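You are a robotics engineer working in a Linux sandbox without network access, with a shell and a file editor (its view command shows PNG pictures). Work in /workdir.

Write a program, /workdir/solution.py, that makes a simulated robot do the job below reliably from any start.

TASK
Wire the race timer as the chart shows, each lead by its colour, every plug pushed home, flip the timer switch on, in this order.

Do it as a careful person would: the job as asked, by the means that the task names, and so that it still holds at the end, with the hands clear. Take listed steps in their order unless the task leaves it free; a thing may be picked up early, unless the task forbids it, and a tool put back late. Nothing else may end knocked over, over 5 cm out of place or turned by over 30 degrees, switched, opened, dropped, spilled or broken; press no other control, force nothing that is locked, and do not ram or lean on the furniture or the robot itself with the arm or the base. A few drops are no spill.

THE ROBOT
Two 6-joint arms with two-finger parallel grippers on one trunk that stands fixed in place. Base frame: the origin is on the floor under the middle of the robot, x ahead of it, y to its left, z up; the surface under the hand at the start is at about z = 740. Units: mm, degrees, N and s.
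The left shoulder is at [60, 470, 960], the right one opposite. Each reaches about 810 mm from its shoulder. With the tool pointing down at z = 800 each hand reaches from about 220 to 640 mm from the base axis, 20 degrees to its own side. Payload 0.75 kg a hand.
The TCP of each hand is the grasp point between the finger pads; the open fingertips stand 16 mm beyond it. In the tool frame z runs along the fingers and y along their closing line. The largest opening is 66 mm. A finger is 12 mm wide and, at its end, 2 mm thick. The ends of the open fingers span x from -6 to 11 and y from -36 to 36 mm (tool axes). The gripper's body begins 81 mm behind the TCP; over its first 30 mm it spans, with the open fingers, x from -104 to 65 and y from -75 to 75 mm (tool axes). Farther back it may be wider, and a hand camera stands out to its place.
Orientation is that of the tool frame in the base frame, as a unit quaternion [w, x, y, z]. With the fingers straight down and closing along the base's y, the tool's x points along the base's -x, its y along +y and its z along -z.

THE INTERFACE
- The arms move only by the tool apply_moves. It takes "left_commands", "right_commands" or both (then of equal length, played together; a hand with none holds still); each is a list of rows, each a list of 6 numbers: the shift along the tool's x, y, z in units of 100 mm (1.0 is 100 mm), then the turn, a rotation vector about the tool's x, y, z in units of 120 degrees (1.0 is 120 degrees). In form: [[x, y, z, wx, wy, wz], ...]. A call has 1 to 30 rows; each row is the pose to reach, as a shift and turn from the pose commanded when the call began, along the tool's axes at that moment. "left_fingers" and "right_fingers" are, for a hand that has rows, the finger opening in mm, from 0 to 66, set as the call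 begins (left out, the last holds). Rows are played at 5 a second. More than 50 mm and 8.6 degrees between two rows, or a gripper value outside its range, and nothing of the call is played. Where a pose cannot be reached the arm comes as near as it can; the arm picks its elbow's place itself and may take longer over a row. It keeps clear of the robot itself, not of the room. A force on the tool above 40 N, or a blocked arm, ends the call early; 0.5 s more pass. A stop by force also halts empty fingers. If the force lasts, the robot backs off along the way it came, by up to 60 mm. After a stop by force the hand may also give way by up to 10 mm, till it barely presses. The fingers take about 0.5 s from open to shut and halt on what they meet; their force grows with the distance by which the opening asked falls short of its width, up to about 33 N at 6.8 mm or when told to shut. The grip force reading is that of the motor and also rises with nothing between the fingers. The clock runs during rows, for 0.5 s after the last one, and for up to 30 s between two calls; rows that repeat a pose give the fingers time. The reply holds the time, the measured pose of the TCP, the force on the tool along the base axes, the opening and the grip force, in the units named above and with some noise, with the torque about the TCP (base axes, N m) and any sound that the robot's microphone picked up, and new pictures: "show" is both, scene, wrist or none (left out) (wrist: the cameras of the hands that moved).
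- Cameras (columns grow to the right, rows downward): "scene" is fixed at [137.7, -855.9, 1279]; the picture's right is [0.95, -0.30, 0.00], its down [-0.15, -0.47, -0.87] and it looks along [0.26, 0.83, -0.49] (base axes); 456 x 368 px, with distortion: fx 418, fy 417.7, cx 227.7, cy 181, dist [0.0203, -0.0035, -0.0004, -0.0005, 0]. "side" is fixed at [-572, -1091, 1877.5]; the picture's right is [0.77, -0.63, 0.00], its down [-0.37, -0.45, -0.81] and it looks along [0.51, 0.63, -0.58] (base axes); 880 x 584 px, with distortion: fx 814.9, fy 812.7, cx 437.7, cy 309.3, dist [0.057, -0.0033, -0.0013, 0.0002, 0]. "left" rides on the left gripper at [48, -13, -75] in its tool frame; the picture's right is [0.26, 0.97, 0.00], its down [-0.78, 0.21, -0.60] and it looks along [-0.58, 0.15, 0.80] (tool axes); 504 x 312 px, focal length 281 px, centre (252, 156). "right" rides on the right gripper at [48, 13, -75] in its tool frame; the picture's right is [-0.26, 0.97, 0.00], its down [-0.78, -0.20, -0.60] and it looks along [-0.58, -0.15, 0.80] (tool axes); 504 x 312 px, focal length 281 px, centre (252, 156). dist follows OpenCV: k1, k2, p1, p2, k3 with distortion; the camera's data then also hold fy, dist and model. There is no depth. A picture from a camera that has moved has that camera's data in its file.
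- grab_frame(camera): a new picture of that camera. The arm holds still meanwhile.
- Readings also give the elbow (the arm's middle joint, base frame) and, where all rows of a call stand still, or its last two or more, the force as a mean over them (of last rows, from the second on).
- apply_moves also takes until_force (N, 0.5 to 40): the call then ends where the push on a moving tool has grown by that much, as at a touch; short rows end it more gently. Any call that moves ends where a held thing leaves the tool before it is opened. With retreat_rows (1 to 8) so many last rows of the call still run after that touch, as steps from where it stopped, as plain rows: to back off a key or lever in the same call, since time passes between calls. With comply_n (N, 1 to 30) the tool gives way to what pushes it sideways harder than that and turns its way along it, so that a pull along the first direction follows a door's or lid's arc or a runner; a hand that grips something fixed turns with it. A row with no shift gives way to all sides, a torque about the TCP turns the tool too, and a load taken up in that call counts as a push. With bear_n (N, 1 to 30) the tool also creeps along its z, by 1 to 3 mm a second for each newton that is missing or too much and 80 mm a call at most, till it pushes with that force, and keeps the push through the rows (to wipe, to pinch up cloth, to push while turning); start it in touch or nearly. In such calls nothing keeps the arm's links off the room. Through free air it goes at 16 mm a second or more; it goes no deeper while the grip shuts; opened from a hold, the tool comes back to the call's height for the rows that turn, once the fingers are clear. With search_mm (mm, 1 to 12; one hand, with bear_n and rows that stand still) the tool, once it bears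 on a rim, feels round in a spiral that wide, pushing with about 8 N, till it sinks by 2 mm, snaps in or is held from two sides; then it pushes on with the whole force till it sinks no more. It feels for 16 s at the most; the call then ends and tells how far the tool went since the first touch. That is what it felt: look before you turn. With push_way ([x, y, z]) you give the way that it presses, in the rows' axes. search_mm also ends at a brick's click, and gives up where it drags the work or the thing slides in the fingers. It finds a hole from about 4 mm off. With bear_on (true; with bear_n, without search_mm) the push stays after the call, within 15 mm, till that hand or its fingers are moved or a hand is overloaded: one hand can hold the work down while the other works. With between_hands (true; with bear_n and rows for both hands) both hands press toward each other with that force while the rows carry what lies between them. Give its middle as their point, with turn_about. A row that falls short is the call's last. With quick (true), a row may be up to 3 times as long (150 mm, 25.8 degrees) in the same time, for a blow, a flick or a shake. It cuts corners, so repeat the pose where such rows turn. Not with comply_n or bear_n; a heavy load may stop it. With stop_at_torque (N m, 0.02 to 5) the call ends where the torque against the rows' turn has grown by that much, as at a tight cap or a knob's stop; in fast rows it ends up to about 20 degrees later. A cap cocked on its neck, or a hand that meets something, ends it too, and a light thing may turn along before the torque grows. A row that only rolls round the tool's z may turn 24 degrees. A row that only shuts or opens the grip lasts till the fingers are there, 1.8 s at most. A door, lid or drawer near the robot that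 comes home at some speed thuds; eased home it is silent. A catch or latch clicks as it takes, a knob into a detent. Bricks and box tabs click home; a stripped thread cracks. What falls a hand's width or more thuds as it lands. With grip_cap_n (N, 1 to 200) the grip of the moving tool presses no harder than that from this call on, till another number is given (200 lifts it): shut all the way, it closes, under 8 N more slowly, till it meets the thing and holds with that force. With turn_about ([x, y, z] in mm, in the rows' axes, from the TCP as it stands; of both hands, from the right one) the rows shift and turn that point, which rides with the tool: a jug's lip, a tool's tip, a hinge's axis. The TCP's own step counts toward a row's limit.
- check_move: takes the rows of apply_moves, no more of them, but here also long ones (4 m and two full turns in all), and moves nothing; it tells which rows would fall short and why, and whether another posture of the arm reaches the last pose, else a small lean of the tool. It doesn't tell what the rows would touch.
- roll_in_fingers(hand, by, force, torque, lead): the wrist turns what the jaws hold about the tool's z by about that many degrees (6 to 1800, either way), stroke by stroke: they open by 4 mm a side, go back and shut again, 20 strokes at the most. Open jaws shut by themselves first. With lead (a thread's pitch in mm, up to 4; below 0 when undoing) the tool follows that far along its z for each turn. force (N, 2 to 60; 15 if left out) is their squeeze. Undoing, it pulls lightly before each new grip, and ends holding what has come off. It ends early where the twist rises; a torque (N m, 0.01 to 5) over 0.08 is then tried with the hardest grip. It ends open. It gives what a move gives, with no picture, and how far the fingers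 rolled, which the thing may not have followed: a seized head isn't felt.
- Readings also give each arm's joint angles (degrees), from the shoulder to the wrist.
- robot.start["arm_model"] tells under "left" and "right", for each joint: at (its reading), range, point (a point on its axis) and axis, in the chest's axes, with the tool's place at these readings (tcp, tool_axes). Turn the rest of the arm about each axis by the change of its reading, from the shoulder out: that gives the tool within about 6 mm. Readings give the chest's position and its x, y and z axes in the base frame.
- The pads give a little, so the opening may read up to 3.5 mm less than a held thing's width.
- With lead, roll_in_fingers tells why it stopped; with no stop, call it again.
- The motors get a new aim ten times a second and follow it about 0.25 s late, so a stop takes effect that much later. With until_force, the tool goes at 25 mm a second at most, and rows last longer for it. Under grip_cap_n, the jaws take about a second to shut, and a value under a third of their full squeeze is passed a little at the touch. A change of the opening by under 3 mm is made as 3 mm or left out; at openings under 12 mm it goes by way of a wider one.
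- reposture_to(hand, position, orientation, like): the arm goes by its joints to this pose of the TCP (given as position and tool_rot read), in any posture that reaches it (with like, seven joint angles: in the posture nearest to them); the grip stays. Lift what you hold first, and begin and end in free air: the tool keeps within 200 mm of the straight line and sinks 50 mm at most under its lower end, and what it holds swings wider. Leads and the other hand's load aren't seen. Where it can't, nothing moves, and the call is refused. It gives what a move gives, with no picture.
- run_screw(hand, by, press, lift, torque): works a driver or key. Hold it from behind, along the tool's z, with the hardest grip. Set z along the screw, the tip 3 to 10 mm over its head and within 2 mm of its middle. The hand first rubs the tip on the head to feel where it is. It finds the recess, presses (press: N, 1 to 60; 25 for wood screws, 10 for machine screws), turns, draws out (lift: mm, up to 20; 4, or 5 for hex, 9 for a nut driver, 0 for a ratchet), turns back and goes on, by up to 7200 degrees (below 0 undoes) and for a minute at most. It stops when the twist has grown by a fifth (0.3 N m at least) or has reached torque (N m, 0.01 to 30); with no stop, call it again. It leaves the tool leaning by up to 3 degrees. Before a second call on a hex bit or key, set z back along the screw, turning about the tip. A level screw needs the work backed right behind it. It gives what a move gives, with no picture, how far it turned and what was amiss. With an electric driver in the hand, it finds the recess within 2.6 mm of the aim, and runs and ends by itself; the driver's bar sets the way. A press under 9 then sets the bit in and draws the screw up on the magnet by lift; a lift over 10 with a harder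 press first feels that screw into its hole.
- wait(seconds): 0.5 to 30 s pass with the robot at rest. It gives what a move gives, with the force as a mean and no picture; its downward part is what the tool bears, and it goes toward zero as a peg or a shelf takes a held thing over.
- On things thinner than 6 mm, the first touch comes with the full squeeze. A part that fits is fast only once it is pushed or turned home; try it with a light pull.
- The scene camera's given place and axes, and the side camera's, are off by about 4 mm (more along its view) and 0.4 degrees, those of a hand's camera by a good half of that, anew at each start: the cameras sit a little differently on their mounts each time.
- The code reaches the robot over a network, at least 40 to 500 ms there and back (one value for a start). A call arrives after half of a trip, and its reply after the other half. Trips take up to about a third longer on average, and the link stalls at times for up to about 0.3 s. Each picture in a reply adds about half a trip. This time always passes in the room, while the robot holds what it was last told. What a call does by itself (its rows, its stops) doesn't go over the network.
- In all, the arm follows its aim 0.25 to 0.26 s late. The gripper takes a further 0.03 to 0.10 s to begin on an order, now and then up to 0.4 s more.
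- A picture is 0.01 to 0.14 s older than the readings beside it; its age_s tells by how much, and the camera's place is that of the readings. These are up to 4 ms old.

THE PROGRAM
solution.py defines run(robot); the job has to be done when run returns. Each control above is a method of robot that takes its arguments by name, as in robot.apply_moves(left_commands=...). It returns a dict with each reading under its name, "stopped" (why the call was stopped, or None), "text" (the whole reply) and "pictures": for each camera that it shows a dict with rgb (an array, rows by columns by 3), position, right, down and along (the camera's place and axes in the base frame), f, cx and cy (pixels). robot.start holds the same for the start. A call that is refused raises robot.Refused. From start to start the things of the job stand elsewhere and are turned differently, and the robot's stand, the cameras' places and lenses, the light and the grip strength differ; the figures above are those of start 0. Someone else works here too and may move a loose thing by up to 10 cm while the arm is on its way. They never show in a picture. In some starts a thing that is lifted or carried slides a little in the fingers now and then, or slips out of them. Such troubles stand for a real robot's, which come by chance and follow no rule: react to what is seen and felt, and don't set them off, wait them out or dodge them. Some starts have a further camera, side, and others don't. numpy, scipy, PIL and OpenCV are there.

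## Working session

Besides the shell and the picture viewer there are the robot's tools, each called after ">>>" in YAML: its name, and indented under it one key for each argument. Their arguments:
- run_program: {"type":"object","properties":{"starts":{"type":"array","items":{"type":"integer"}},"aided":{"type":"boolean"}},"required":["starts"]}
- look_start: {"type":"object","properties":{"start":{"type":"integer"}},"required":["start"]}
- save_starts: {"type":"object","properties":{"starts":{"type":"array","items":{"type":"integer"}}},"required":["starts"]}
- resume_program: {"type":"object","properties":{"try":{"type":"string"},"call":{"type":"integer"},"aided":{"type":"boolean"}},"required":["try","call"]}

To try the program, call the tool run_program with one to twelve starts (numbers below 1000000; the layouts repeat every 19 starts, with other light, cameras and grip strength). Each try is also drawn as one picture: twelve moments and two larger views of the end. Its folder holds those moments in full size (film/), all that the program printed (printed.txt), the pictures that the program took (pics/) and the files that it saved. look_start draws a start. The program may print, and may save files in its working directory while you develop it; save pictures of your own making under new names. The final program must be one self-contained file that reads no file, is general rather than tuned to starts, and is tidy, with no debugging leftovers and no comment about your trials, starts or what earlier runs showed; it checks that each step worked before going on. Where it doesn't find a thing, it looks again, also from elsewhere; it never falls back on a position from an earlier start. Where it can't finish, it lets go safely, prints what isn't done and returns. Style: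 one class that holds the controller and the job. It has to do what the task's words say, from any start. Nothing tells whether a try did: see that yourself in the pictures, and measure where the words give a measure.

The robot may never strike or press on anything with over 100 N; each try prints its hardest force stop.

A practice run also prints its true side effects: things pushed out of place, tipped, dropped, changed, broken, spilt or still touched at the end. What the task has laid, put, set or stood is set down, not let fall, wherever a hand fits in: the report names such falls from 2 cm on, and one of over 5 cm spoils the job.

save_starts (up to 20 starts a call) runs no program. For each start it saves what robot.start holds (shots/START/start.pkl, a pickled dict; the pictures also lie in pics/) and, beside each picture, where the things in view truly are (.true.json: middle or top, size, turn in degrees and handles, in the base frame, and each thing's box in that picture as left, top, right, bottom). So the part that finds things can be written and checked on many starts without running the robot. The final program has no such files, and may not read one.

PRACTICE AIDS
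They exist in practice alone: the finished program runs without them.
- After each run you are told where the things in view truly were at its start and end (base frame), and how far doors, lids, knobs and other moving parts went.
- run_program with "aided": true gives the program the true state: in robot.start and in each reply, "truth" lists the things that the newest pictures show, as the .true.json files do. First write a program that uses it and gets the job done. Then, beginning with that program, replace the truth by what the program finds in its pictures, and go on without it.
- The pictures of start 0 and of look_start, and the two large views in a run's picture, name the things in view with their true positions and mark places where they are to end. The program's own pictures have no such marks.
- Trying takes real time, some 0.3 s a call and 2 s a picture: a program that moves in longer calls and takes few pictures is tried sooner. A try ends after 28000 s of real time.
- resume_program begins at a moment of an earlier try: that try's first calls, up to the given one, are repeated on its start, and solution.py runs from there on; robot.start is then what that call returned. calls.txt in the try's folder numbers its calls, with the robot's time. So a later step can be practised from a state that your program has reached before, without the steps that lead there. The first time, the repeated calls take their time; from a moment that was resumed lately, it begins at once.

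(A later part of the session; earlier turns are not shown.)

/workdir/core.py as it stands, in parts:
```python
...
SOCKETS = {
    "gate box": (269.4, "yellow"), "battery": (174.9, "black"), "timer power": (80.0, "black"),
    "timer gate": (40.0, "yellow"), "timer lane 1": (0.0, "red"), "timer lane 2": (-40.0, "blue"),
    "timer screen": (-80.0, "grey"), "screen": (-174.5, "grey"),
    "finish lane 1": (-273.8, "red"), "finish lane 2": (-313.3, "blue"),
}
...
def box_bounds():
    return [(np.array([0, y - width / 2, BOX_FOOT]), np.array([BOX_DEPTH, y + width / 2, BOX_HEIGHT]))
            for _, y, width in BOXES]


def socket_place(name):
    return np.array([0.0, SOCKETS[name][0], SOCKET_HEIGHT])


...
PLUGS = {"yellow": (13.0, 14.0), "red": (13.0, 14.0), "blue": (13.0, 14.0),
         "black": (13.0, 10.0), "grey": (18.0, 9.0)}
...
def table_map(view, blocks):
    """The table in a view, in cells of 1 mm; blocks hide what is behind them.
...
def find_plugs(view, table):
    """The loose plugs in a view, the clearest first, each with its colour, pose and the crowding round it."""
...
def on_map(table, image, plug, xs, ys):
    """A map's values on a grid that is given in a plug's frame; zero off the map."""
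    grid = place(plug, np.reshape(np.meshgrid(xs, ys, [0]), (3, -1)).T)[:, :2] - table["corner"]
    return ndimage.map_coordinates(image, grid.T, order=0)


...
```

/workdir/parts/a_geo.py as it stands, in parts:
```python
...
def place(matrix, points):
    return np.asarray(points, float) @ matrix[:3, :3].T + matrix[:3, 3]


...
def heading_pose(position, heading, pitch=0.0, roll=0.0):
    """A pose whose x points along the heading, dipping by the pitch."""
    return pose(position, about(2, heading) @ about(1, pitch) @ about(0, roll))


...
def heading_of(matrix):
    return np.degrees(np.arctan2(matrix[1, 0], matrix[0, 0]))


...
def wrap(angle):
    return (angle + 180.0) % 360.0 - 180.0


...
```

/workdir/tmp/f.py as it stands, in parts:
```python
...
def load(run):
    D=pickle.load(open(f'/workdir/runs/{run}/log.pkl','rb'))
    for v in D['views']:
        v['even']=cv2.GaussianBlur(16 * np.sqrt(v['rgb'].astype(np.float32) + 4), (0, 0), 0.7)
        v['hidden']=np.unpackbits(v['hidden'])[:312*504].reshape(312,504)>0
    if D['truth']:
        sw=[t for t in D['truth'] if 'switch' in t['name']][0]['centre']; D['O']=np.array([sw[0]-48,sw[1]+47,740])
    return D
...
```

```bash
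cd /workdir; sed -n 290,560p parts/e_job.py
```

```text
            cost = np.mean([min(6, self.direct_cost(heading_pose((rest[0], rest[1] - side * short, BODY_HEIGHT / 2), -90 * side), pushes))
                            for short in (0, 35)])
            cost += sum(self.strain(hand, stop @ inverse(self.grip), 13) for stop in stops[1:]) + abs(y - end[1]) / 300
            if abs(y) < 540 and side * (y - start[1, 3]) > 0:
                ways.append((cost + min(2, self.clutter(heading_pose((*rest, 0), 90), colour)) / 2, stops, rest))
        _, stops, rest = min(ways, key=lambda way: way[0], default=(0, [], trailing))
        self.whereabouts[colour] = self.trailing[colour] = rest
        return stops

    # ------------------------------------------------------------ plugging in

    def tip(self, hand):
        return place(self.held_plug(hand), tip_of(self.held))

    def bring_tip(self, hand, tip, free):
        self.run_up(hand, plug_at(self.held, tip) @ inverse(self.grip), INWARD, 22, free=free)

    def sight_socket(self, hand, socket):
        """Measure the held plug and its socket in one picture. Gives whether each of them was seen."""
        view = self.view(hand, 1)
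        return self.measure_grip(view), socket in (self.take_bearings(view) or ())

    def line_up(self, hand, socket):
        """Bring the plug to rest a little way before its socket."""
        before, misses = socket_place(socket) - 16 * INWARD, 0
        for _ in range(4):
            self.bring_tip(hand, before, True)
            plug_seen, socket_seen = self.sight_socket(hand, socket)
            misses = 0 if plug_seen else misses + 1
            if misses == 2 or self.opening(hand) < 8 or not self.sits_well(socket):
                raise RuntimeError("the %s plug has slipped in the fingers" % self.held)
            if plug_seen and socket_seen and np.linalg.norm(self.tip(hand) - before) < 4:
                return

    def feel_face(self, hand, socket):
        """Touch the box below the socket, as one camera does not tell well how far off it is.

        Gives where the tip is believed to be when it is truly at the socket's mouth.
        """
        hole = socket_place(socket)
        for depth in (6, 12):
            self.bring_tip(hand, hole + (depth, 0, -5 - HOLES[self.held][1]), False)
            felt, sight = self.tip(hand)[0], hole - (self.tool(hand) @ self.mounts[hand])[:3, 3]
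            if felt < depth - 2.5:
                self.felt = felt
                self.shift(hand, -12 * INWARD)
                return hole + felt * sight / sight[0]
        raise RuntimeError("the plug did not touch the box below the %s socket" % socket)

    def push(self, hand, mouth):
        """Push the plug on with a growing force. Gives whether its pin went in, and whether it snapped home.

        The joints' friction takes up much of a steady push, so the plug is rocked about its tip meanwhile.
        """
        point, lift = place(self.grip, tip_of(self.held)), 0.0
        self.pushed = []
        for force in PUSH_FORCES:
            plug = plug_at(self.held, mouth + (self.tip(hand)[0] - mouth[0]) * INWARD)
            level = self.neutral_aim(hand, self.solve(hand, plug @ inverse(self.grip)))
            pivot = pose(place(level, point))
            rocked = [pivot @ pose(axes=turn(self.in_base(vector))) @ inverse(pivot) @ level for vector in self.rocking]
            moved = self.play(hand, [self.loaded(hand, aim, point, (force, 0, lift)) for aim in rocked])
            snapped, entered = "snap" in self.reply["text"], self.tip(hand)[0] > mouth[0] + 3.2
            sunk = mouth[2] - self.held_plug(hand)[2, 3]
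            self.pushed.append((force, self.tip(hand)[0] - mouth[0], snapped, sunk, self.reply[hand + "_force"]))
            if snapped or not moved or abs(sunk) > 5 or (force > PUSH_FORCES[0] and not entered):
                break
            lift += sunk
        self.relax(hand)
        return entered, snapped

    def release_at(self, hand, socket):
        colour, self.held = self.held, None
        self.set_fingers(hand, PLUGS[colour][0] + 12)
        self.shift(hand, (-15, 0, 45))
        self.filled.add(socket)

    def back_off(self, hand):
        """Draw the plug back from its socket, unless that holds it fast. Gives whether it came."""
        start = self.tip(hand)[0]
        self.shift(hand, -14 * INWARD, 6)
        if self.tip(hand)[0] > start - 5:
            self.relax(hand)
            return False
        self.shift(hand, -14 * INWARD)
        return True

    def insert(self, hand, socket):
        """Put the held plug into its socket and push it home."""
        colour, shifts = self.held, [(0, 0), (0, -1.8), (0, 1.8), (1.8, 0), (-1.8, 0)]
        self.line_up(hand, socket)
        mouth, jams = self.feel_face(hand, socket), 0
        while shifts and jams < 2:
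            self.line_up(hand, socket)
            aimed = mouth + (0, shifts[0][0], shifts[0][1] - 0.4)
            self.bring_tip(hand, aimed + (3, 0.6 * SIDE[hand], 0), False)
            point, aim = place(self.grip, tip_of(colour)), self.holding_aim(hand, INWARD)
            self.play(hand, [self.loaded(hand, aim, point, force * INWARD) for force in (3, 6, 8, 8)])
            entered, snapped = self.push(hand, aimed)
            if snapped or not self.back_off(hand):
                self.release_at(hand, socket)
                if snapped:
                    self.gaps[socket] = 0.0
                else:
                    self.secure(socket)
                return
            jams, shifts = jams + entered, shifts[not entered:]
        raise RuntimeError("the %s plug did not go home in the %s socket" % (colour, socket))

    def advance(self, colour):
        """Make one move with a lead."""
        move = self.best_move(self.find(colour))
        hand, socket = move["hand"], move["socket"]
        self.failures.append(move)
        self.pick(move)
        if socket is None or not self.sits_well(socket):
            self.shift_plug(hand)
        else:
            stops = self.draw_lead(hand, socket) if len(self.empty_sockets(colour)) == 2 else []
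            before = plug_at(colour, socket_place(socket) + (-65, 0, CARRY_HEIGHT - SOCKET_HEIGHT))
            self.carry(hand, [self.way_out(hand)] + stops + [before])
            self.insert(hand, socket)
        self.failures.pop()

    def let_go(self):
        """After a setback, lay down what is held and bring the hand up."""
        hand = self.hand
        self.relax(hand)
        if self.held and self.opening(hand) > 8:
            with contextlib.suppress(RuntimeError):
                self.shift_plug(hand)
            if self.held:
                with contextlib.suppress(RuntimeError):
                    self.shift(hand, (BODY_HEIGHT / 2 - self.held_plug(hand)[2, 3]) * UP)
        if self.held:
            self.whereabouts[self.held], self.held = self.held_plug(hand)[:2, 3], None
        self.relax(hand)
        self.set_fingers(hand, max(28, self.opening(hand)))
        with contextlib.suppress(RuntimeError):
            self.shift(hand, max(0, 90 - self.tool(hand)[2, 3]) * UP, 15)

    def attempt(self, step, *details):
        """Take a step of the job. Gives whether it went without a setback."""
        try:
            step(*details)
        except (RuntimeError, self.robot.Refused) as setback:
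            print("Setback:", setback)
            self.let_go()
            return False
        return True

    def wire(self):
        setbacks = 0
        for _ in range(40):
            self.lead = self.next_lead()
            if self.lead is None or setbacks == 15:
                return
            setbacks += not self.attempt(self.advance, self.lead)

    # ------------------------------------------------------------ checking, and the switch

    def easiest_push(self, socket):
        """The hand and the tilt that suit a socket best."""
        return min((cost + 2 * (hand != self.hand), hand, tilt) for hand in HANDS
                   for tilt, cost in self.pushes(hand, socket).items())[1:]

    def standing_out(self, socket):
        """How far the plug of a socket is from home: infinite if the socket is empty, None if that is not seen."""
        colour, (hand, tilt) = SOCKETS[socket][1], self.easiest_push(socket)
        home = plug_at(colour, socket_place(socket) + PLUGS[colour][1] * INWARD)
        self.use(hand)
        for back, rise in ((25, 50), (10, 60), (45, 45)):
            self.travel(hand, [shifted(home @ hold_pose(min(tilt, 20)), x=-back, z=rise)], 95, fingers=50)
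            view = self.view(hand, 3)
            self.take_bearings(view)
            plug, fitting = measure_plug(view, colour, shifted(home, x=-2), SEATED_SPREADS)
            view["held"] = (plug, fitting)
            if fitting > 0.55:
                return home[0, 3] - plug[0, 3]
            if find_hole(view, view["pose"], socket, 2) is not None:
                return np.inf
        return None

    def reseat(self, socket, gap):
        """Take hold of a plug that stands out of its socket, and push it home."""
        colour, (hand, tilt) = SOCKETS[socket][1], self.easiest_push(socket)
        tool = plug_at(colour, socket_place(socket) + (PLUGS[colour][1] - gap) * INWARD) @ hold_pose(tilt)
        self.run_up(hand, shifted(tool, z=25), -UP, 30, fingers=PLUGS[colour][0] + 13)
        self.run_up(hand, tool, -UP, 30, free=False)
        self.set_fingers(hand, 0)
        self.held, self.grip = colour, inverse(hold_pose(tilt))
        self.push(hand, self.tip(hand) * (0, 1, 1))
        self.release_at(hand, socket)

    def secure(self, socket):
        """Look at a socket's plug and push it home if it stands out; if it is gone, the socket is empty again."""
        gap = self.standing_out(socket)
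        for _ in range(2):
            if gap is not None and HOME < gap < np.inf:
                self.reseat(socket, gap)
                gap = self.standing_out(socket)
        if gap is not None:
            self.gaps[socket] = gap
        if gap == np.inf:
            self.filled.remove(socket)
            self.whereabouts[SOCKETS[socket][1]] = np.array([-60.0, SOCKETS[socket][0]])

    def inspect(self):
        for socket in sorted(self.filled, key=lambda name: -SIDE[self.hand] * SOCKETS[name][0]):
            self.attempt(self.secure, socket)

    def unwired(self):
        return [name for name in SOCKETS if self.gaps[name] > HOME]

    def look_at_switch(self, hand):
        for x, y, z, tilt in ((-60, 0, 125, 25), (-40, 15, 140, 30), (-90, -15, 130, 20)):
            self.travel(hand, [tool_pose((x, SWITCH_ON + y, z), 0, tilt)], 120, fingers=66)
            view = self.view(hand, 3)
            knob = find_knob(view) if self.take_bearings(view) is not None else None
            if knob is not None:
                return knob
        raise RuntimeError("the switch is not in sight")

    def switch_on(self):
        """Set the open fingers down round the switch's knob and slide it over with one of them."""
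        options = []
        for hand, heading, tilt in itertools.product(HANDS, (0, 10, 20), (20, 28, 36, 44, 52)):
            tool = tool_pose((0, 0, 0), -SIDE[hand] * heading, tilt)
            tool[:3, 3] = (SWITCH_X - 2, SWITCH_ON, SWITCH_HEIGHT) - place(tool, (TIP_REAR, 0, TIP_DEPTH))
            options.append((self.strain(hand, shifted(tool, y=15, z=25), 32) + heading / 15 + tilt / 30, hand, tool))
        _, hand, tool = min(options, key=lambda option: option[0])
        self.use(hand)
        knob = self.look_at_switch(hand)
        for most in (8, 12, 16, 16):
            if knob < SWITCH_ON + 2:
                break
            self.travel(hand, [shifted(tool, y=knob - SWITCH_ON, z=45)], 125)
            self.run_up(hand, shifted(tool, y=knob - SWITCH_ON, z=25), -UP, 25, fingers=32)
            self.run_up(hand, shifted(tool, y=knob - SWITCH_ON), -UP, 25, free=False)
            self.shift(hand, (0, SWITCH_ON - knob - 10, 0), 5)
            aim = self.aims[hand]
            for force in range(2, most + 1, 2):
                self.play(hand, [self.loaded(hand, aim, (0, 0, 10), (0, -force, 0))] * 2)
                if self.tool(hand)[1, 3] < tool[1, 3] - 17:
                    break
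            self.relax(hand)
            self.shift(hand, (0, 7, 0))
            self.shift(hand, 45 * UP)
            knob = self.look_at_switch(hand)
        self.switched = knob < SWITCH_ON + 2

    def do_job(self):
        if self.attempt(self.calibrate):
            for _ in range(3):
                self.wire()
                self.inspect()
                if not self.unwired():
                    break
        for _ in range(3):
            if not self.unwired() and not self.switched:
                self.attempt(self.switch_on)
        self.attempt(self.park, self.hand)
        undone = ["plug home in the %s socket" % name for name in self.unwired()]
        undone += [] if self.switched else ["switch on"]
        print("Not done: " + ", ".join(undone) if undone else "All leads are plugged in and the timer is on.")
```

```bash
cd /workdir/tmp; cat devjob.py; echo ------; cat tr.sh; echo ------; cat f.py; echo ------; cat t16.py; echo -----; cat t17.py; echo -----; cat t18.py; echo -----; cat rod.py; ls ../runs
```

```text
import sys, pickle, time; sys.path.insert(0,'/workdir')
from core import *
np.set_printoptions(precision=1,suppress=True,linewidth=200)
class Spy:
    def __init__(s,robot): s.r=robot; s.start=robot.start; s.Refused=robot.Refused; s.truth=robot.start.get('truth'); s.n=0
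    def grab_frame(s,**k):
        s.n+=1; r=s.r.grab_frame(**k); s.truth=r.get('truth'); return r
    def apply_moves(s,**k): s.n+=1; return s.r.apply_moves(**k)
    def wait(s,**k): s.n+=1; return s.r.wait(**k)
class Dev(RaceTimerJob):
    def __init__(s,robot,state=None):
        robot=Spy(robot)
        if state:
            s.__dict__.update(pickle.load(open(state,'rb'))); s.robot=robot; robot.n=s.ncall
            if 'left_position' in robot.start: s.reply=robot.start
        else: super().__init__(robot); s.truth0=robot.start.get('truth')
        s.views=[]; s.calls=[]; s.talk=False
    def mark(s,name):
        s.ncall=s.robot.n
        print('MARK',name,'t',s.reply['clock'],'call',s.ncall)
        d={k:v for k,v in s.__dict__.items() if k not in('robot','views','calls')}; d['reply']={k:v for k,v in s.reply.items() if k!='pictures'}
        pickle.dump(d,open(name+'.pkl','wb'))
    def view(s,hand,*a,**k):
        v=super().view(hand,*a,**k); v['tag']=sys._getframe(1).f_code.co_name; v['open']=s.opening(hand); v['clock']=s.reply['clock']; v['base']=s.base_pose(); v['truth']=s.robot.truth; v['call']=s.robot.n; s.views.append(v); return v
    def play(s,hand,aims,fingers=None):
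        ok=super().play(hand,aims,fingers); r=s.reply
        extra=[l for l in r['text'].split('\n') if not l.startswith(('left','right','chest','clock'))]
        s.calls.append((hand,s.aims[hand],s.reading(hand),s.tool(hand),{k:v for k,v in r.items() if k not in('pictures','truth')},s.robot.n))
        if s.talk or not ok:
            s.log(f"  #{s.robot.n} {r['clock']:.1f}",hand[0],'aim-read',offset(s.reading(hand),s.aims[hand])[:3],'true',s.tool(hand)[:3,3],'F',r[hand+'_force'],'w',s.opening(hand),(r['stopped'] or '')[:90])
        return ok
    def truth(s):
        return s.robot.grab_frame(camera='side').get('truth',[])
    def save(s):
        V=[]
        for w in s.views:
            w={k:v for k,v in w.items() if k not in('even','maps')}; w['hidden']=np.packbits(w['hidden']); V.append(w)
        pickle.dump(dict(views=V,calls=s.calls,errors=s.errors,cov=s.covariance,base=s.base,mounts=s.mounts,given=s.given_mounts,truth=s.truth0),open('log.pkl','wb'))
    def origin(s):
        sw=[t for t in s.truth0 if 'switch' in t['name']][0]['centre']; return np.array([sw[0]-48,sw[1]+47,740])
    def true_plugs(s,colour,T=None):
        return [(np.array(t['centre'])-s.origin(),t.get('yaw'),t.get('tilt')) for t in (T or s.truth()) if t['name']==colour+' plug']
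    def log(s,*a): print(f"[{s.reply['clock']:.0f} #{s.robot.n} v{len(s.views)-1}]",*a,file=open('trace.txt','a'))
    def near(s,colour,p):
        T=s.robot.truth
        if not T: return None
        c=[(np.array(t['centre'])-s.origin(),t.get('yaw'),t.get('tilt')) for t in T if t['name']==colour+' plug']
        return min(c,key=lambda c:np.linalg.norm(c[0]-p)) if c else None
    def advance(s,colour):
        s.step=getattr(s,'step',0)+1; assert s.step<=getattr(s,'limit',99); s.ncall=s.robot.n
        d={k:v for k,v in s.__dict__.items() if k not in('robot','views','calls')}; d['reply']={k:v for k,v in s.reply.items() if k!='pictures'}
        pickle.dump(d,open(f's{s.step}.pkl','wb'))
        s.log('STEP',s.step,colour)
        super().advance(colour)
    def attempt(s,step,*a):
        def f(*a):
            try: step(*a)
            except RuntimeError as e: s.log('  SETBACK',e); raise
        return super().attempt(f,*a)
    def inspect(s):
        s.ninsp=getattr(s,'ninsp',0)+1; s.mark(f'insp{s.ninsp}'); s.log('INSPECT'); super().inspect()
    def switch_on(s):
        s.mark('switch'); s.log('SWITCH'); super().switch_on()
    def reseat(s,socket,gap):
        s.log('  reseat',socket); super().reseat(socket,gap)
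    def back_off(s,hand):
        x=s.tip(hand)[0]; r=super().back_off(hand); s.log('   back',r,'%.1f'%(s.tip(hand)[0]-x)); return r
    def pick(s,m):
        P=m['plug']['pose']; s.log('  pick',m['hand'],'t',m['tilt'],'lean',m['lean'],'->',m['socket'],'cost %.1f q %.2f crowd %.1f'%(m['cost'],m['plug']['quality'],m['plug']['crowding']),P[:2,3],'%.0f'%heading_of(P))
        super().pick(m); v=s.views[-1]
        s.log('  held w',s.opening(m['hand']),'fit %.2f %.2f %.2f'%(s.views[-3]['held'][1],s.views[-2]['held'][1],v['held'][1]),'rise %.1f Fz %.0f'%(s.rise,[c for c in s.calls if c[4][m['hand']+'_gripper_width']>20][-2][4][m['hand']+'_force'][2]),'grip',offset(np.eye(4),hold_pose(m['tilt'])@s.grip)[[0,2,4]],'truth',s.near(s.held,P[:3,3]))
    def put_down(s,hand,plug):
        super().put_down(hand,plug); s.log('  put',plug[:2,3],'%.0f'%heading_of(plug))
    def draw_lead(s,hand,socket):
        trailing=s.trailing[s.held]; r=super().draw_lead(hand,socket); s.log('  draw',trailing,[p[:2,3] for p in r],'->',s.whereabouts[s.held]); return r
    def sight_socket(s,hand,socket):
        t0=s.tip(hand); g=s.grip; r=super().sight_socket(hand,socket); v=s.views[-1]; H=socket_place(socket); P=s.held_plug(hand)
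        n=s.near(s.held,H)
        s.log('   sight',sys._getframe(1).f_code.co_name,r,'tip',t0-H,'->',s.tip(hand)-H,'dgrip',offset(np.eye(4),inverse(g)@s.grip)[[0,2,4]],'fit %.2f'%v['held'][1],v['fit'][1],v['fit'][2],'true',None if n is None else (n[0]-H+((36+PLUGS[s.held][1])/2,0,0),n[1]+90,n[2]))
        return r
    def feel_face(s,hand,socket):
        r=super().feel_face(hand,socket); s.log('   felt %.1f'%s.felt); return r
    def push(s,hand,mouth):
        s.npush=getattr(s,'npush',0)+1; kind='AB'[(s.npush+int(s.robot.start['left_position'][0]*10))%2]
        ph=np.arange(9)*np.pi/4
        s.rocking=ROCKING if kind=='A' else np.array([(3*np.sin(p),0,2.5*np.cos(p)) for p in ph]+[(0,0,0)]*2)
        d0=s.tip(hand)[0]-mouth[0]
        r=super().push(hand,mouth); s.log('   push',kind,'%.1f'%d0,' '.join(f"{f}:{d:.1f}{'S'*sn}({sk:.1f},{F[0]:.0f})" for f,d,sn,sk,F in s.pushed),'STOP'*bool(s.calls[-2][4]['stopped'])); return r
    def tip_over(s,hand,colour):
        super().tip_over(hand,colour); s.log('  tipped',s.tipping,s.whereabouts[colour])
    def standing_out(s,socket):
        r=super().standing_out(socket); v=s.views[-1]; n=s.near(SOCKETS[socket][1],socket_place(socket)); s.log('CHECK',socket,r and round(r,1),'fit %.2f'%v['held'][1],None if n is None else n[0]-socket_place(socket)); return r
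    def look_at_switch(s,hand):
        r=super().look_at_switch(hand); s.log('KNOB',hand,'%.1f'%r,[t['now'] for t in s.robot.truth or [] if 'switch' in t['name']]); return r
    def insert(s,hand,socket):
        c=s.held; super().insert(hand,socket); s.view(hand); n=s.near(c,socket_place(socket)); s.log('  IN',socket,None if n is None else (n[0]-socket_place(socket),n[1]+90,n[2]))
------
#!/bin/bash
# tr.sh RUN [from] [to]
grep -v "sight \|felt\|STEP\|CHECK.*fit 0.[6-9]\|CHECK.*fit 1.00\|push.*S[-0-9]" /workdir/runs/$1/trace.txt | sed 's/array//g; s/[()]//g; s/  */ /g; s/\. / /g; s/\.\]/]/g; s/\.,/,/g' | sed "s/ #[0-9]* v/ v/; s/fit [0-9. ]*rise/rise/; s/ lean 0//" | cut -c1-${W:-190} | sed -n "${2:-1},${3:-400}p"
------
import sys; sys.path.insert(0,'/workdir')
from core import *; import pickle, time
from PIL import Image
np.set_printoptions(precision=1,suppress=True,linewidth=200)
def load(run):
    D=pickle.load(open(f'/workdir/runs/{run}/log.pkl','rb'))
    for v in D['views']:
        v['even']=cv2.GaussianBlur(16 * np.sqrt(v['rgb'].astype(np.float32) + 4), (0, 0), 0.7)
        v['hidden']=np.unpackbits(v['hidden'])[:312*504].reshape(312,504)>0
    if D['truth']:
        sw=[t for t in D['truth'] if 'switch' in t['name']][0]['centre']; D['O']=np.array([sw[0]-48,sw[1]+47,740])
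    return D
def draw(v,colour,P,z=4,h=62):
    c=project(v,P[:3,3]); M=np.array([[z,0,-z*(c[0]-h)],[0,z,-z*(c[1]-h)]])
    im=cv2.warpAffine((255*(v['rgb']/255.)**.7).astype(np.uint8),M,(int(2*h*z),int(2*h*z)),flags=cv2.INTER_CUBIC)
    pts=plug_edges(colour,place(inverse(P),v['pose'][:3,3]))[0]
    for u in project(v,place(P,np.vstack([pts[::2],[(13+PLUGS[colour][1],0,0)]]))): cv2.circle(im,tuple(np.round(M@np.r_[u,1]).astype(int)),1,(255,0,255),-1)
    return im
def sheet(ims,n,path='/workdir/tmp/z.png'):
    ims=list(ims)
    while len(ims)%n and len(ims)>n: ims.append(ims[0]*0)
    Image.fromarray(np.vstack([np.hstack(ims[i:i+n]) for i in range(0,len(ims),n)])).save(path)
COL={'red':(255,0,0),'blue':(0,80,255),'yellow':(255,220,0),'black':(255,0,255),'grey':(0,255,0)}
def boxes(v,cam=None):
    cam=v['pose'] if cam is None else cam
    im=(255*(v['rgb']/255.)**.7).astype(np.uint8); im[v['hidden']]//=2
    for u in project(v,np.vstack([box_edges(cam,4)[0]]+[socket_place(n) for n in SOCKETS]),cam):
        if abs(u).max()<1e3: cv2.circle(im,tuple(np.round(u).astype(int)),1,(255,0,255),-1)
    return im
------
from f import *
import json,glob
def truth(s):
    T={}
    for f in glob.glob(f'/workdir/shots/{s}/pics/*.true.json'):
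        d=json.load(open(f)); d=d if isinstance(d,list) else d.get('things',d)
        for t in d: T[(t['name'],tuple(t['centre']))]=t
    return list(T.values())
def layout(s):
    T=truth(s); sw=[t for t in T if 'switch' in t['name']][0]['centre']; O=np.array([sw[0]-48,sw[1]+47,740])
    return O,{c:[(np.array(t['centre'])-O,t['yaw']+90) for t in T if t['name']==c+' plug'] for c in PLUGS}
BG={'red':(255,0,0),'blue':(0,80,255),'yellow':(210,180,0),'black':(0,0,0),'grey':(140,140,140)}
K=.4
def px(p): return (int((600-p[1])*K),int((25-p[0])*K))
def canvas():
    im=np.full((int(345*K),int(1200*K),3),255,np.uint8)
    cv2.line(im,px((-295,600)),px((-295,-600)),(0,150,0)); cv2.line(im,px((0,300)),px((0,-340)),(0,0,0))
    for n,(y,c) in SOCKETS.items(): cv2.circle(im,px((8,y)),3,BG[c],-1)
    for x in (-100,-200): cv2.line(im,px((x,600)),px((x,-600)),(230,230,230))
    return im
if __name__=='__main__':
    ims=[]
    for s in range(19):
        O,L=layout(s); im=canvas(); cv2.putText(im,f"{s} {O[0]:.0f},{O[1]:.0f}",(2,12),0,.4,(0,0,0))
        for c,P in L.items():
            if len(P)==2: cv2.line(im,px(P[0][0]),px(P[1][0]),BG[c],1,cv2.LINE_AA)
            for p,h in P:
                d=np.array([np.cos(np.radians(h)),np.sin(np.radians(h)),0]); cv2.line(im,px(p-13*d),px(p+15*d),BG[c],4)
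        ims.append(im)
    sheet(ims,3)
-----
# table mosaics from views: RUN:a-b
from f import *
def mosaic(V,s=1.2):
    xs,ys=np.arange(20,-330,-1/s),np.arange(600,-600,-1/s)
    P=np.stack(np.meshgrid(xs,ys,[3.],indexing='ij'),-1)[:,:,0]
    best=np.full(P.shape[:2],1e9); out=np.zeros(P.shape,np.uint8)
    for v in V:
        u=project(v,P); ok=in_sight(v,u)&((P-v['pose'][:3,3])@v['pose'][:3,2]>20); d=np.linalg.norm(P-v['pose'][:3,3],axis=2)
        m=ok&(d<best); best[m]=d[m]; out[m]=cv2.remap(v['rgb'],u.astype(np.float32),None,cv2.INTER_CUBIC)[m]
    return out
if __name__=='__main__':
    ims=[]
    for a in sys.argv[1:]:
        run=a.split(':')[0]; D=load(run); V=D['views']
        if ':' in a: lo,hi=map(int,a.split(':')[1].split('-')); V=V[lo:hi+1]
        else: V=[v for v in V if v['tag']=='look'][:10]
        im=mosaic(V); cv2.putText(im,a,(2,14),0,.5,(0,255,0)); ims.append(im)
    sheet(ims,1)
-----
# extract drags from traces: plug poses before/after and the carried path
from f import *
import re,glob
cases=[]
num=r'(-?\d+\.?\d*)'
for run in sorted(glob.glob('../runs/019_*'))+sorted(glob.glob('../runs/017_*')):
    try: D=pickle.load(open(run+'/log.pkl','rb'))
    except FileNotFoundError: continue
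    V=D['views']; sw=[t for t in D['truth'] if 'switch' in t['name']][0]['centre']; O=np.array([sw[0]-48,sw[1]+47,740])
    def plugs(i,c): return [(np.array(t['centre'])-O,t['yaw']+90,t['tilt']) for t in V[i]['truth'] or [] if t['name']==c+' plug']
    steps=open(run+'/trace.txt').read().replace('array','').split('STEP')[1:]
    for st in steps:
        c=st.split()[1]
        if 'SETBACK' in st.split(' IN ')[0] or 'held w' not in st: continue
        vh=int(re.search(r'v(\d+)\]\s+held',st).group(1)); m=re.search(r'-> (.*?) cost.*\[\s*'+num+r'\s+'+num+r'\s*\]\s+'+num,st); sock=m.group(1); p0=np.array(list(map(float,m.groups()[1:])))
        P=plugs(vh,c)
        if len(P)<2: P=plugs(vh-2,c)
        if len(P)<2: continue
        P.sort(key=lambda p:np.linalg.norm(p[0][:2]-p0[:2])); A,B=P
        if B[0][2]>20 or B[0][2]<0: continue
        hA=p0[2]+wrap(A[1]-p0[2]+90)%180-90
        path=[(*A[0][:2],hA),(min(A[0][0],-95),A[0][1],hA)]
        if sock=='None':
            m=re.search(r'v(\d+)\]\s+put \[\s*'+num+r'\s+'+num+r'\s*\]\s+'+num,st); ve=int(m.group(1))+1; path.append(tuple(map(float,m.groups()[1:])))
        else:
            d=re.search(r'draw (.*)',st).group(1); n=list(map(float,re.findall(num,d))); y=SOCKETS[sock][0]; side=np.sign(y-n[1])
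            if len(n)==8: path+=[(n[2],n[3],hA),(n[4],n[5],75*side)]
            path+=[(-92,y,0),(-13,y,0)]; ve=int(re.search(r'v(\d+)\]\s+IN',st).group(1))
        for i in range(ve,min(ve+3,len(V))):
            Q=plugs(i,c)
            if len(Q)==2: break
        else: continue
        Q.sort(key=lambda p:np.linalg.norm(p[0][:2]-path[-1][:2]))
        cases.append(dict(run=run[-11:],c=c,A=A,B=B,path=np.array(path),end=Q[1],held=Q[0],sock=sock))
pickle.dump(cases,open('drags.pkl','wb')); print(len(cases))
-----
from f import *
LINK=23.
def nodes(held,ang):
    return held[:,None,:2]+LINK*np.cumsum(np.stack([np.cos(ang),np.sin(ang)],-1),1)
def settle(held,ang,rest,fr,k,iters=6):
    n=ang.shape[1]; Dm=np.eye(n)-np.eye(n,k=-1); K=k*Dm[1:].T@Dm[1:]; K[0,0]+=1e7
    later=np.maximum.outer(np.arange(n),np.arange(n)); ang=ang.copy(); ang[:,0]=np.radians(held[:,2])+np.pi
    for it in range(iters):
        slip=(nodes(held,ang)-rest)/LINK; w=fr/np.maximum(np.linalg.norm(slip,axis=2),0.25*0.5**it if it<4 else 0.02)
        pull=np.cumsum((w[...,None]*slip)[:,::-1],1)[:,::-1]; W=np.cumsum(w[:,::-1],1)[:,::-1]
        g=np.cos(ang)*pull[...,1]-np.sin(ang)*pull[...,0]+k*(ang@Dm[1:].T)@Dm[1:]
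        tension=np.abs(np.cos(ang)*pull[...,0]+np.sin(ang)*pull[...,1])
        H=W[:,later]*np.cos(ang[:,:,None]-ang[:,None])+K+tension[:,:,None]*np.eye(n)
        ang-=np.clip(np.linalg.solve(H,g[...,None])[...,0],-.3,.3)
    return ang
NL={'yellow':18,'red':19,'blue':19,'black':12,'grey':12}
def start(c,A,hA,B,hB):
    n=NL[c]; t=np.linspace(0,1,n+1)[1:,None]; L=n*LINK; a=-L*np.array([np.cos(np.radians(hA)),np.sin(np.radians(hA))]); b=L*np.array([np.cos(np.radians(hB)),np.sin(np.radians(hB))])
    P=(2*t**3-3*t**2+1)*A+(t**3-2*t**2+t)*a+(3*t**2-2*t**3)*B+(t**3-t**2)*b
    d=np.diff(np.vstack([A,P]),axis=0); ang=np.unwrap(np.r_[np.radians(hA)+np.pi,np.arctan2(d[:,1],d[:,0])])[1:]
    return ang[None],P[None]
def run(cs,ell,m,lift=4,step=14,track=False):
    c=cs['c']; path=cs['path'].copy(); A=path[0,:2]; B=cs['B'][0][:2]
    hB=cs['B'][1]; d=np.degrees(np.arctan2(*(B-A)[::-1])); hB=d+(hB-d+90)%180-90
    ang,P=start(c,A,path[0,2],B,hB); n=ang.shape[1]; fr=np.ones(n); fr[:lift]=0; fr[lift]+=lift/2; fr[-2:]+=(0.25*m,0.75*m)
    k=(ell/LINK)**3; held=path[:1]; T=[]
    for a,b in zip(path,path[1:]):
        cnt=int(max(np.linalg.norm(b[:2]-a[:2])/step,abs(b[2]-a[2])/10))+1
        for s in np.arange(1,cnt+1)/cnt:
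            rest=nodes(held,ang); held=(a+s*(b-a))[None]; ang=settle(held,ang,rest,fr,k); T.append(nodes(held,ang)[0])
    return (T,np.degrees(ang[0,-1]))
if __name__=='__main__':
    C=pickle.load(open('drags.pkl','rb'))
    for group in (('grey',),('black',),('yellow','red','blue')):
        cs=[c for c in C if c['c'] in group and c['end'][0][2]>0]; print(group,len(cs))
        for ell in (50,70,90,115,140):
            row=[]
            for m in (2,5,10,20):
                e=[np.linalg.norm(run(c,ell,m)[0][-1][-1]-c['end'][0][:2]) for c in cs]; row.append('%3.0f/%3.0f'%(np.median(e),np.mean(e)))
            print(' ',ell,row)
002_start0
003_start0
003_start1
003_start7
004_start0
005_start0
006_start0
007_start0
007_start5
008_start0
009_start0
010_start0
011_start0
012_start0
013_start0
014_start0
014_start1
014_start13
015_start21
015_start22
015_start24
015_start27
015_start30
015_start31
015_start37
016_start0
016_start21
016_start3
017_start0
017_start21
017_start3
017_start5
018_start3
019_start40
019_start41
019_start42
019_start43
019_start44
019_start46
019_start47
019_start48
019_start49
019_start50
```

```bash
cd /workdir/tmp; export OMP_NUM_THREADS=1 OPENBLAS_NUM_THREADS=1; python t16.py; python - <<'E'
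import re
s=open('t18.py').read()
s=s.replace("            d=re.search(r'draw (.*)',st).group(1);","            if 'draw' not in st: continue\n            d=re.search(r'draw (.*)',st).group(1);")
open('t18.py','w').write(s)
E
python t18.py
```

```text
57
```

View /workdir/tmp/z.png

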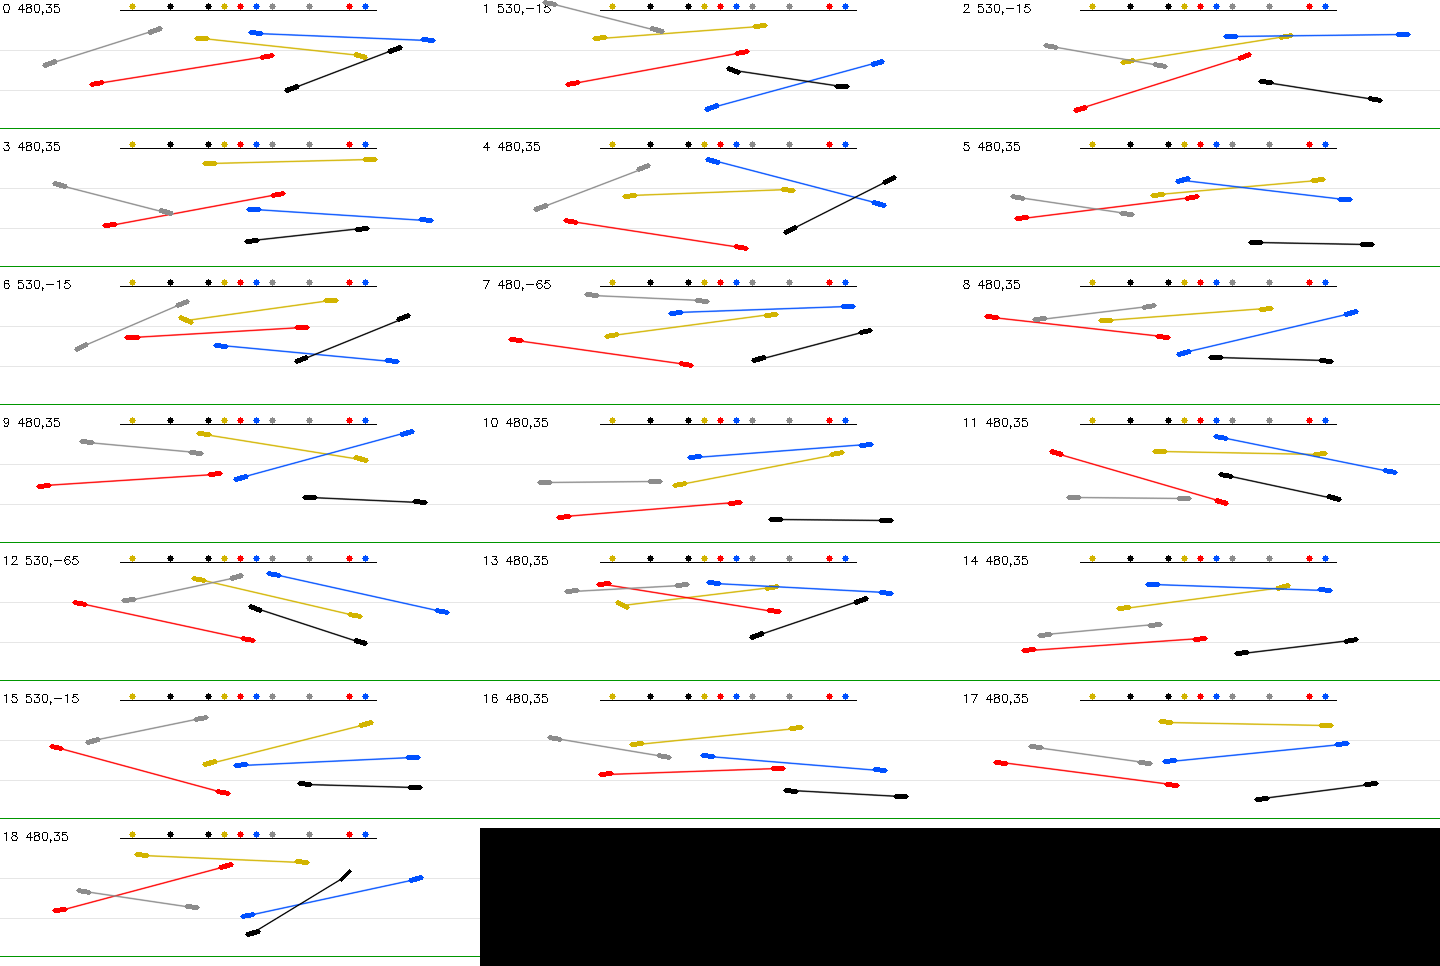

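```bash
cd /workdir/tmp; export OMP_NUM_THREADS=1 OPENBLAS_NUM_THREADS=1; time python rod.py; python - <<'E'
import pickle,numpy as np
np.set_printoptions(precision=0,suppress=True,linewidth=200)
C=pickle.load(open('drags.pkl','rb'))
for c in sorted(C,key=lambda c:c['c']):
    print(c['run'][:3]+c['run'][-2:],c['c'][:3],'A',c['path'][0],'B',c['B'][0][:2],'via',c['path'][2:-2,:2].ravel() if c['sock']!='None' else '',c['path'][-1],'-> ',c['end'][0],round(c['end'][1]),round(c['end'][2]))
E
```

```text
('grey',) 17
  50 [' 39/ 56', ' 37/ 55', ' 36/ 55', ' 38/ 56']
  70 [' 68/ 83', ' 52/ 67', ' 39/ 60', ' 36/ 58']
  90 [' 74/103', ' 69/ 94', ' 59/ 77', ' 42/ 63']
  115 ['100/101', ' 76/106', ' 68/ 99', ' 67/ 80']
  140 ['102/ 94', '102/ 98', ' 76/106', ' 69/ 99']
('black',) 18
  50 [' 22/ 27', ' 26/ 29', ' 29/ 31', ' 31/ 33']
  70 [' 18/ 24', ' 25/ 27', ' 28/ 29', ' 29/ 31']
  90 [' 10/ 18', ' 18/ 23', ' 25/ 27', ' 28/ 29']
  115 [' 19/ 22', '  8/ 16', ' 17/ 22', ' 24/ 26']
  140 [' 55/ 43', ' 23/ 23', '  8/ 16', ' 18/ 22']
('yellow', 'red', 'blue') 21
  50 [' 25/ 32', ' 25/ 33', ' 25/ 35', ' 28/ 37']
  70 [' 26/ 34', ' 26/ 33', ' 26/ 34', ' 26/ 36']
  90 [' 38/ 46', ' 34/ 41', ' 26/ 34', ' 27/ 35']
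  115 [' 41/ 45', ' 36/ 43', ' 31/ 42', ' 25/ 33']
  140 [' 47/ 58', ' 38/ 45', ' 32/ 38', ' 27/ 39']
01940 bla A [-180. -167.   81.] B [-223. -435.] via  [-200.   40.   87.] ->  [-209. -232.    6.] -88 90
01940 bla A [-201.   42.   87.] B [-209. -229.] via [-200.   40. -200.  255.] [-13. 175.   0.] ->  [-213.   16.    6.] 238 90
01941 bla A [-232.  -30.   98.] B [-203. -300.] via [-200.    2. -200.  215.] [-13. 175.   0.] ->  [-208.   11.    6.] 239 90
01943 bla A [-236. -142.   89.] B [-241. -413.] via  [-165.    0.   80.] ->  [-219. -267.    6.] 261 90
01943 bla A [-163.    2.   80.] B [-218. -263.] via [-200.   37. -200.  215.] [-13. 175.   0.] ->  [-201.    5.    6.] 242 90
01946 bla A [-177.  -41.   89.] B [-187. -311.] via [-200.  -21. -200.  175.] [-13. 175.   0.] ->  [-207.    9.    6.] 239 90
01946 bla A [-204.  204.   87.] B [-178.   69.] via [-200.  205. -200.  215.] [-13. 175.   0.] ->  [-168.   78.    6.] -44 90
01948 bla A [-241. -142.   89.] B [-242. -414.] via  [-165.   40.   81.] ->  [-219. -227.    6.] 261 90
01948 bla A [-163.   42.   81.] B [-218. -222.] via [-200.   78. -200.  255.] [-13. 175.   0.] ->  [-218.   18.    7.] 236 90
01949 bla A [-139.  -62.   84.] B [-185. -329.] via [-200.   -1. -200.  175.] [-13. 175.   0.] ->  [-221.   25.    7.] 239 89
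01950 bla A [-116.  -42.   71.] B [-200. -300.] via  [-225.  120.   94.] ->  [-194. -151.    6.] -77 90
01950 bla A [-227.  120.   94.] B [-194. -149.] via [-200.  143. -200.  295.] [-13. 175.   0.] ->  [-219.   21.    6.] 234 90
/01t0 bla A [-197. -132.  109.] B [-100. -386.] via  [-200.   40.   73.] ->  [-208. -229.    6.] -76 90
/01t0 bla A [-199.   42.   73.] B [-208. -227.] via [-200.   39. -200.  215.] [-13. 175.   0.] ->  [-220.   20.    6.] 234 90
01721 bla A [-179. -167.   80.] B [-223. -434.] via  [-200.   40.   58.] ->  [-237. -219.    6.] -76 90
/01t3 bla A [-231.  -32.   99.] B [-203. -301.] via [-200.   -4. -200.  215.] [-13. 175.   0.] ->  [-202.    5.    6.] 241 90
/01t5 bla A [-236. -142.   88.] B [-242. -414.] via  [-165.    0.   80.] ->  [-220. -267.    6.] 260 90
/01t5 bla A [-161.    0.   81.] B [-220. -264.] via [-200.   38. -200.  175.] [-13. 175.   0.] ->  [-211.   13.    6.] 238 90
01940 blu A [ -63. -477.  -91.] B [-88. -52.] via [-200. -513. -200. -513.] [ -13. -313.    0.] ->  [ -84. -106.    6.] 78 90
01941 blu A [-178. -462.  -95.] B [-154.  -38.] via [-200. -486. -200. -513.] [ -13. -313.    0.] ->  [-152.  -74.    6.] 42 90
01943 blu A [-130. -359.  -93.] B [-80.  42.] via [-200. -427. -200. -433.] [ -13. -313.    0.] ->  [-94. -31.   6.] 55 90
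01946 blu A [ -71. -374.  -69.] B [-178.   34.] via [-200. -393. -200. -393.] [ -13. -313.    0.] ->  [-177.   18.    6.] 85 90
01948 blu A [ -57. -361.  -88.] B [-83.  62.] via [-200. -433. -200. -433.] [ -13. -313.    0.] ->  [-95. -31.   7.] 56 88
01949 blu A [-246.   41.  117.] B [-114. -363.] via [] [ -13. -313.    0.] ->  [ -91. -427.    6.] 19 90
01950 blu A [-120. -498. -102.] B [-32. -86.] via [-200. -513. -200. -513.] [ -13. -313.    0.] ->  [ -39. -121.    6.] 12 90
01940 gre A [-120.   12.  -63.] B [-135.  266.] via [-200.  -68. -200. -334.] [ -13. -174.    0.] ->  [-199.  -24.    6.] 113 90
01941 gre A [-164.  187. -105.] B [-93. 448.] via  [-200.  -80.  -72.] ->  [-172.  189.    6.] 71 90
01941 gre A [-195.  -77.  -76.] B [-172.  188.] via [-200.  -85. -200. -254.] [ -13. -174.    0.] ->  [-138.   11.    7.] 56 90
01943 gre A [-129.  450.   78.] B [-164.  183.] via  [-130. -120.  -84.] ->  [-313.  -75. -129.] 98 7
01944 gre A [-49. 144. -68.] B [-152.  395.] via  [-200.  -40.  -97.] ->  [-120.  224.    7.] 65 89
01944 gre A [-197.  -42.  -98.] B [-120.  217.] via [-200.  -44. -200. -374.] [ -13. -174.    0.] ->  [-286. -165.    5.] 180 78
01946 gre A [-85. 395.  96.] B [-51. 128.] via  [-200.  -80. -153.] ->  [-87. 150.   8.] 56 83
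01946 gre A [-192.  -73. -151.] B [-87. 150.] via [-200.  -78. -200. -254.] [ -13. -174.    0.] ->  [-142. -112.   14.] -87 97
01947 gre A [-47. 377.  83.] B [-72. 110.] via  [-200.  -40. -162.] ->  [-71.  66.   7.] 160 89
01948 gre A [-145.  163.  -90.] B [-146.  433.] via  [-165.  -80.  -62.] ->  [-183.  191.    7.] 83 89
01948 gre A [-167.  -80.  -72.] B [-184.  188.] via [-200. -115. -200. -254.] [ -13. -174.    0.] ->  [-177.   11.    8.] 97 85
01949 gre A [-182.   42.  -91.] B [-183.  312.] via  [-200. -120.  -92.] ->  [-185.  155.    6.] 90 90
01949 gre A [-197. -118.  -94.] B [-185.  149.] via [-200. -125. -200. -254.] [ -13. -174.    0.] ->  [-239.  -43.    6.] 133 90
01950 gre A [-99. 273.  96.] B [-39.  11.] via  [-225.   80.  160.] ->  [-80.  36.   7.] -23 89
01950 gre A [-82.  35. -23.] B [-178.   80.] via [-200.  -69. -200. -374.] [ -13. -174.    0.] ->  [-126. -176.   14.] 258 63
/01t0 gre A [-51. 214. -69.] B [-133.  472.] via  [-200.  -40.  -67.] ->  [-162.  226.    6.] 70 90
/01t0 gre A [-200.  -42.  -81.] B [-162.  226.] via [-200.  -42. -200. -374.] [ -13. -174.    0.] ->  [-161.  -84.    7.] 34 87
/01t3 gre A [-91. 446.  74.] B [-160.  185.] via  [-200.  -80.  -70.] ->  [-112.   43.    9.] 178 90
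01940 red A [-193. -116. -152.] B [-140.  144.] via [-200. -122. -200. -274.] [ -13. -274.    0.] ->  [-90. -13.   7.] 72 86
01941 red A [-131.  -39.  -46.] B [-191.  333.] via [-200. -105. -200. -394.] [ -13. -274.    0.] ->  [-230.   42.    6.] 96 90
01943 red A [-126.   24.  -84.] B [-175.  445.] via [-200.  -40. -200.  -40.] [-13.   0.   0.] ->  [-172.  347.    6.] 91 90
01946 red A [-114.  -81.  -83.] B [-97. 344.] via [-200. -166. -200. -274.] [ -13. -274.    0.] ->  [-122.   96.    6.] 80 90
01948 red A [-159.  -45.  -58.] B [-231.  369.] via [-200.  -82. -200. -274.] [ -13. -274.    0.] ->  [-225.   57.    6.] 103 90
01949 red A [-194.  -52. -108.] B [-74. 357.] via [-200.  -59. -200. -394.] [ -13. -274.    0.] ->  [-117.   31.    6.] 54 90
01950 red A [-188.  -14. -103.] B [-104.  401.] via [-200.  -24. -200. -514.] [ -13. -274.    0.] ->  [-179.  -58.    6.] 39 90
01940 yel A [-192.  221.   61.] B [-134.   -6.] via [-200.  222. -200.  269.] [-13. 269.   0.] ->  [-142.    6.    6.] -63 90
01941 yel A [-40.  77.  89.] B [ -29. -319.] via [-200.  179. -200.  349.] [-13. 269.   0.] ->  [-109.  -27.    6.] -64 90
01943 yel A [-117.  103.   96.] B [ -81. -292.] via [-200.  183. -200.  349.] [-13. 269.   0.] ->  [-143.  -25.    6.] -77 90
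01946 yel A [-94. 223.  84.] B [ -71. -165.] via [-200.  325. -200.  349.] [-13. 269.   0.] ->  [-105.  -23.    6.] -62 90
01948 yel A [-152.  101.  102.] B [ -75. -289.] via [-200.  146. -200.  349.] [-13. 269.   0.] ->  [-138.  -36.    6.] -74 90
01949 yel A [-66.  98.  88.] B [ -76. -298.] via [-200.  202. -200.  389.] [-13. 269.   0.] ->  [-106.   -1.    7.] -66 89
01950 yel A [-205.  246.   84.] B [-115. -122.] via [-200.  245. -200.  269.] [-13. 269.   0.] ->  [-142.  -45.    6.] -83 90
real	0m20.422s
user	0m20.347s
sys	0m0.056s
```

```bash
cd /workdir/tmp; export OMP_NUM_THREADS=1 OPENBLAS_NUM_THREADS=1; cat > t19.py <<'E'
# detection statistics on recorded look views -> dets_RUN.pkl
from f import *
import glob
def looks(run,most=45):
    D=load(run); out=[]
    for i,v in enumerate(D['views']):
        if v['tag']!='look' or not v['truth']: continue
        T=[(t['name'].split()[0],np.array(t['centre'])-D['O'],t['yaw']+90,t['tilt']) for t in v['truth'] if t['name'].endswith(' plug')]
        filled=[n for n in SOCKETS if any(np.linalg.norm(p-socket_place(n)+(14,0,0))<10 for c,p,h,t in T)]
        out.append((i,v,T,[socket_place(name) + np.array([(-38, -9, -8), (0, 9, 8)]) for name in filled]))
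    return out[:most]
if __name__=='__main__':
  for run in sys.argv[1:]:
    R=[]
    for i,v,T,B in looks(run):
        table=table_map(v,box_bounds()+B)
        if table is None: continue
        P=find_plugs(v,table); used=set()
        for p in P:
            d=[(np.linalg.norm(t[1][:2]-place(p['pose'],(2,0,0))[:2]),k) for k,t in enumerate(T) if t[0]==p['colour'] and t[1][2]<25]
            d=min(d,default=(999,-1)); ok=d[0]<16 and abs(wrap(2*(heading_of(p['pose'])-T[d[1]][2])))<50
            if ok: used.add(d[1])
            R.append(dict(run=run,i=i,c=p['colour'],q=p['quality'],kind='hit' if ok else 'ghost',pose=p['pose'],d=d[0],z=v['pose'][2,3],crowd=p['crowding']))
        for k,(c,p,h,t) in enumerate(T):
            P=heading_pose((*p[:2],6.5),h)
            if k not in used and 0<p[2]<18 and on_map(table,table['seen'],P,(-28,0,28),(-6,6)).all(): R.append(dict(run=run,i=i,c=c,q=0,kind='miss',pose=P,d=0,z=v['pose'][2,3],tilt=t,pz=p[2]))
    pickle.dump(R,open(f'dets_{run}.pkl','wb'))
E
time (python t19.py 019_start4{0,1,2,3,4} & python t19.py 019_start{46,47,48,49,50}; wait)
cat > t20.py <<'E'
from f import *
import glob
R=sum([pickle.load(open(f,'rb')) for f in sorted(glob.glob('dets_*.pkl'))],[])
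for c in PLUGS:
    for kind in('hit','ghost'):
        print(c,kind,np.histogram([r['q'] for r in R if r['c']==c and r['kind']==kind],[.6,.65,.7,.75,.8,.85,.9,2])[0],end=' ')
    print('miss',sum(r['c']==c and r['kind']=='miss' for r in R))
E
python t20.py
```

```text
yellow hit [ 1  5  3  4  5  6 55] yellow ghost [8 7 1 0 0 0 1] miss 1
red hit [ 4  4  4  2 12  1 79] red ghost [6 9 4 0 0 0 1] miss 1
blue hit [ 0  5  8 10  6  3 54] blue ghost [0 0 0 0 0 0 1] miss 1
black hit [ 5  5  4  6  5  4 59] black ghost [47 22 12  7  1  0  1] miss 3
grey hit [ 2 11  3  7 13 17 17] grey ghost [32 24 14  4  1  1  0] miss 10Traceback (most recent call last):
  File "/workdir/tmp/t19.py", line 15, in <module>
    for i,v,T,B in looks(run):
                   ~~~~~^^^^^
  File "/workdir/tmp/t19.py", line 5, in looks
    D=load(run); out=[]
  File "/workdir/tmp/f.py", line 6, in load
    D=pickle.load(open(f'/workdir/runs/{run}/log.pkl','rb'))
                  ~~~~^^^^^^^^^^^^^^^^^^^^^^^^^^^^^^^^^^^^^
FileNotFoundError: [Errno 2] No such file or directory: '/workdir/runs/019_start42/log.pkl'

real	0m59.830s
user	1m21.726s
sys	0m3.621s
```

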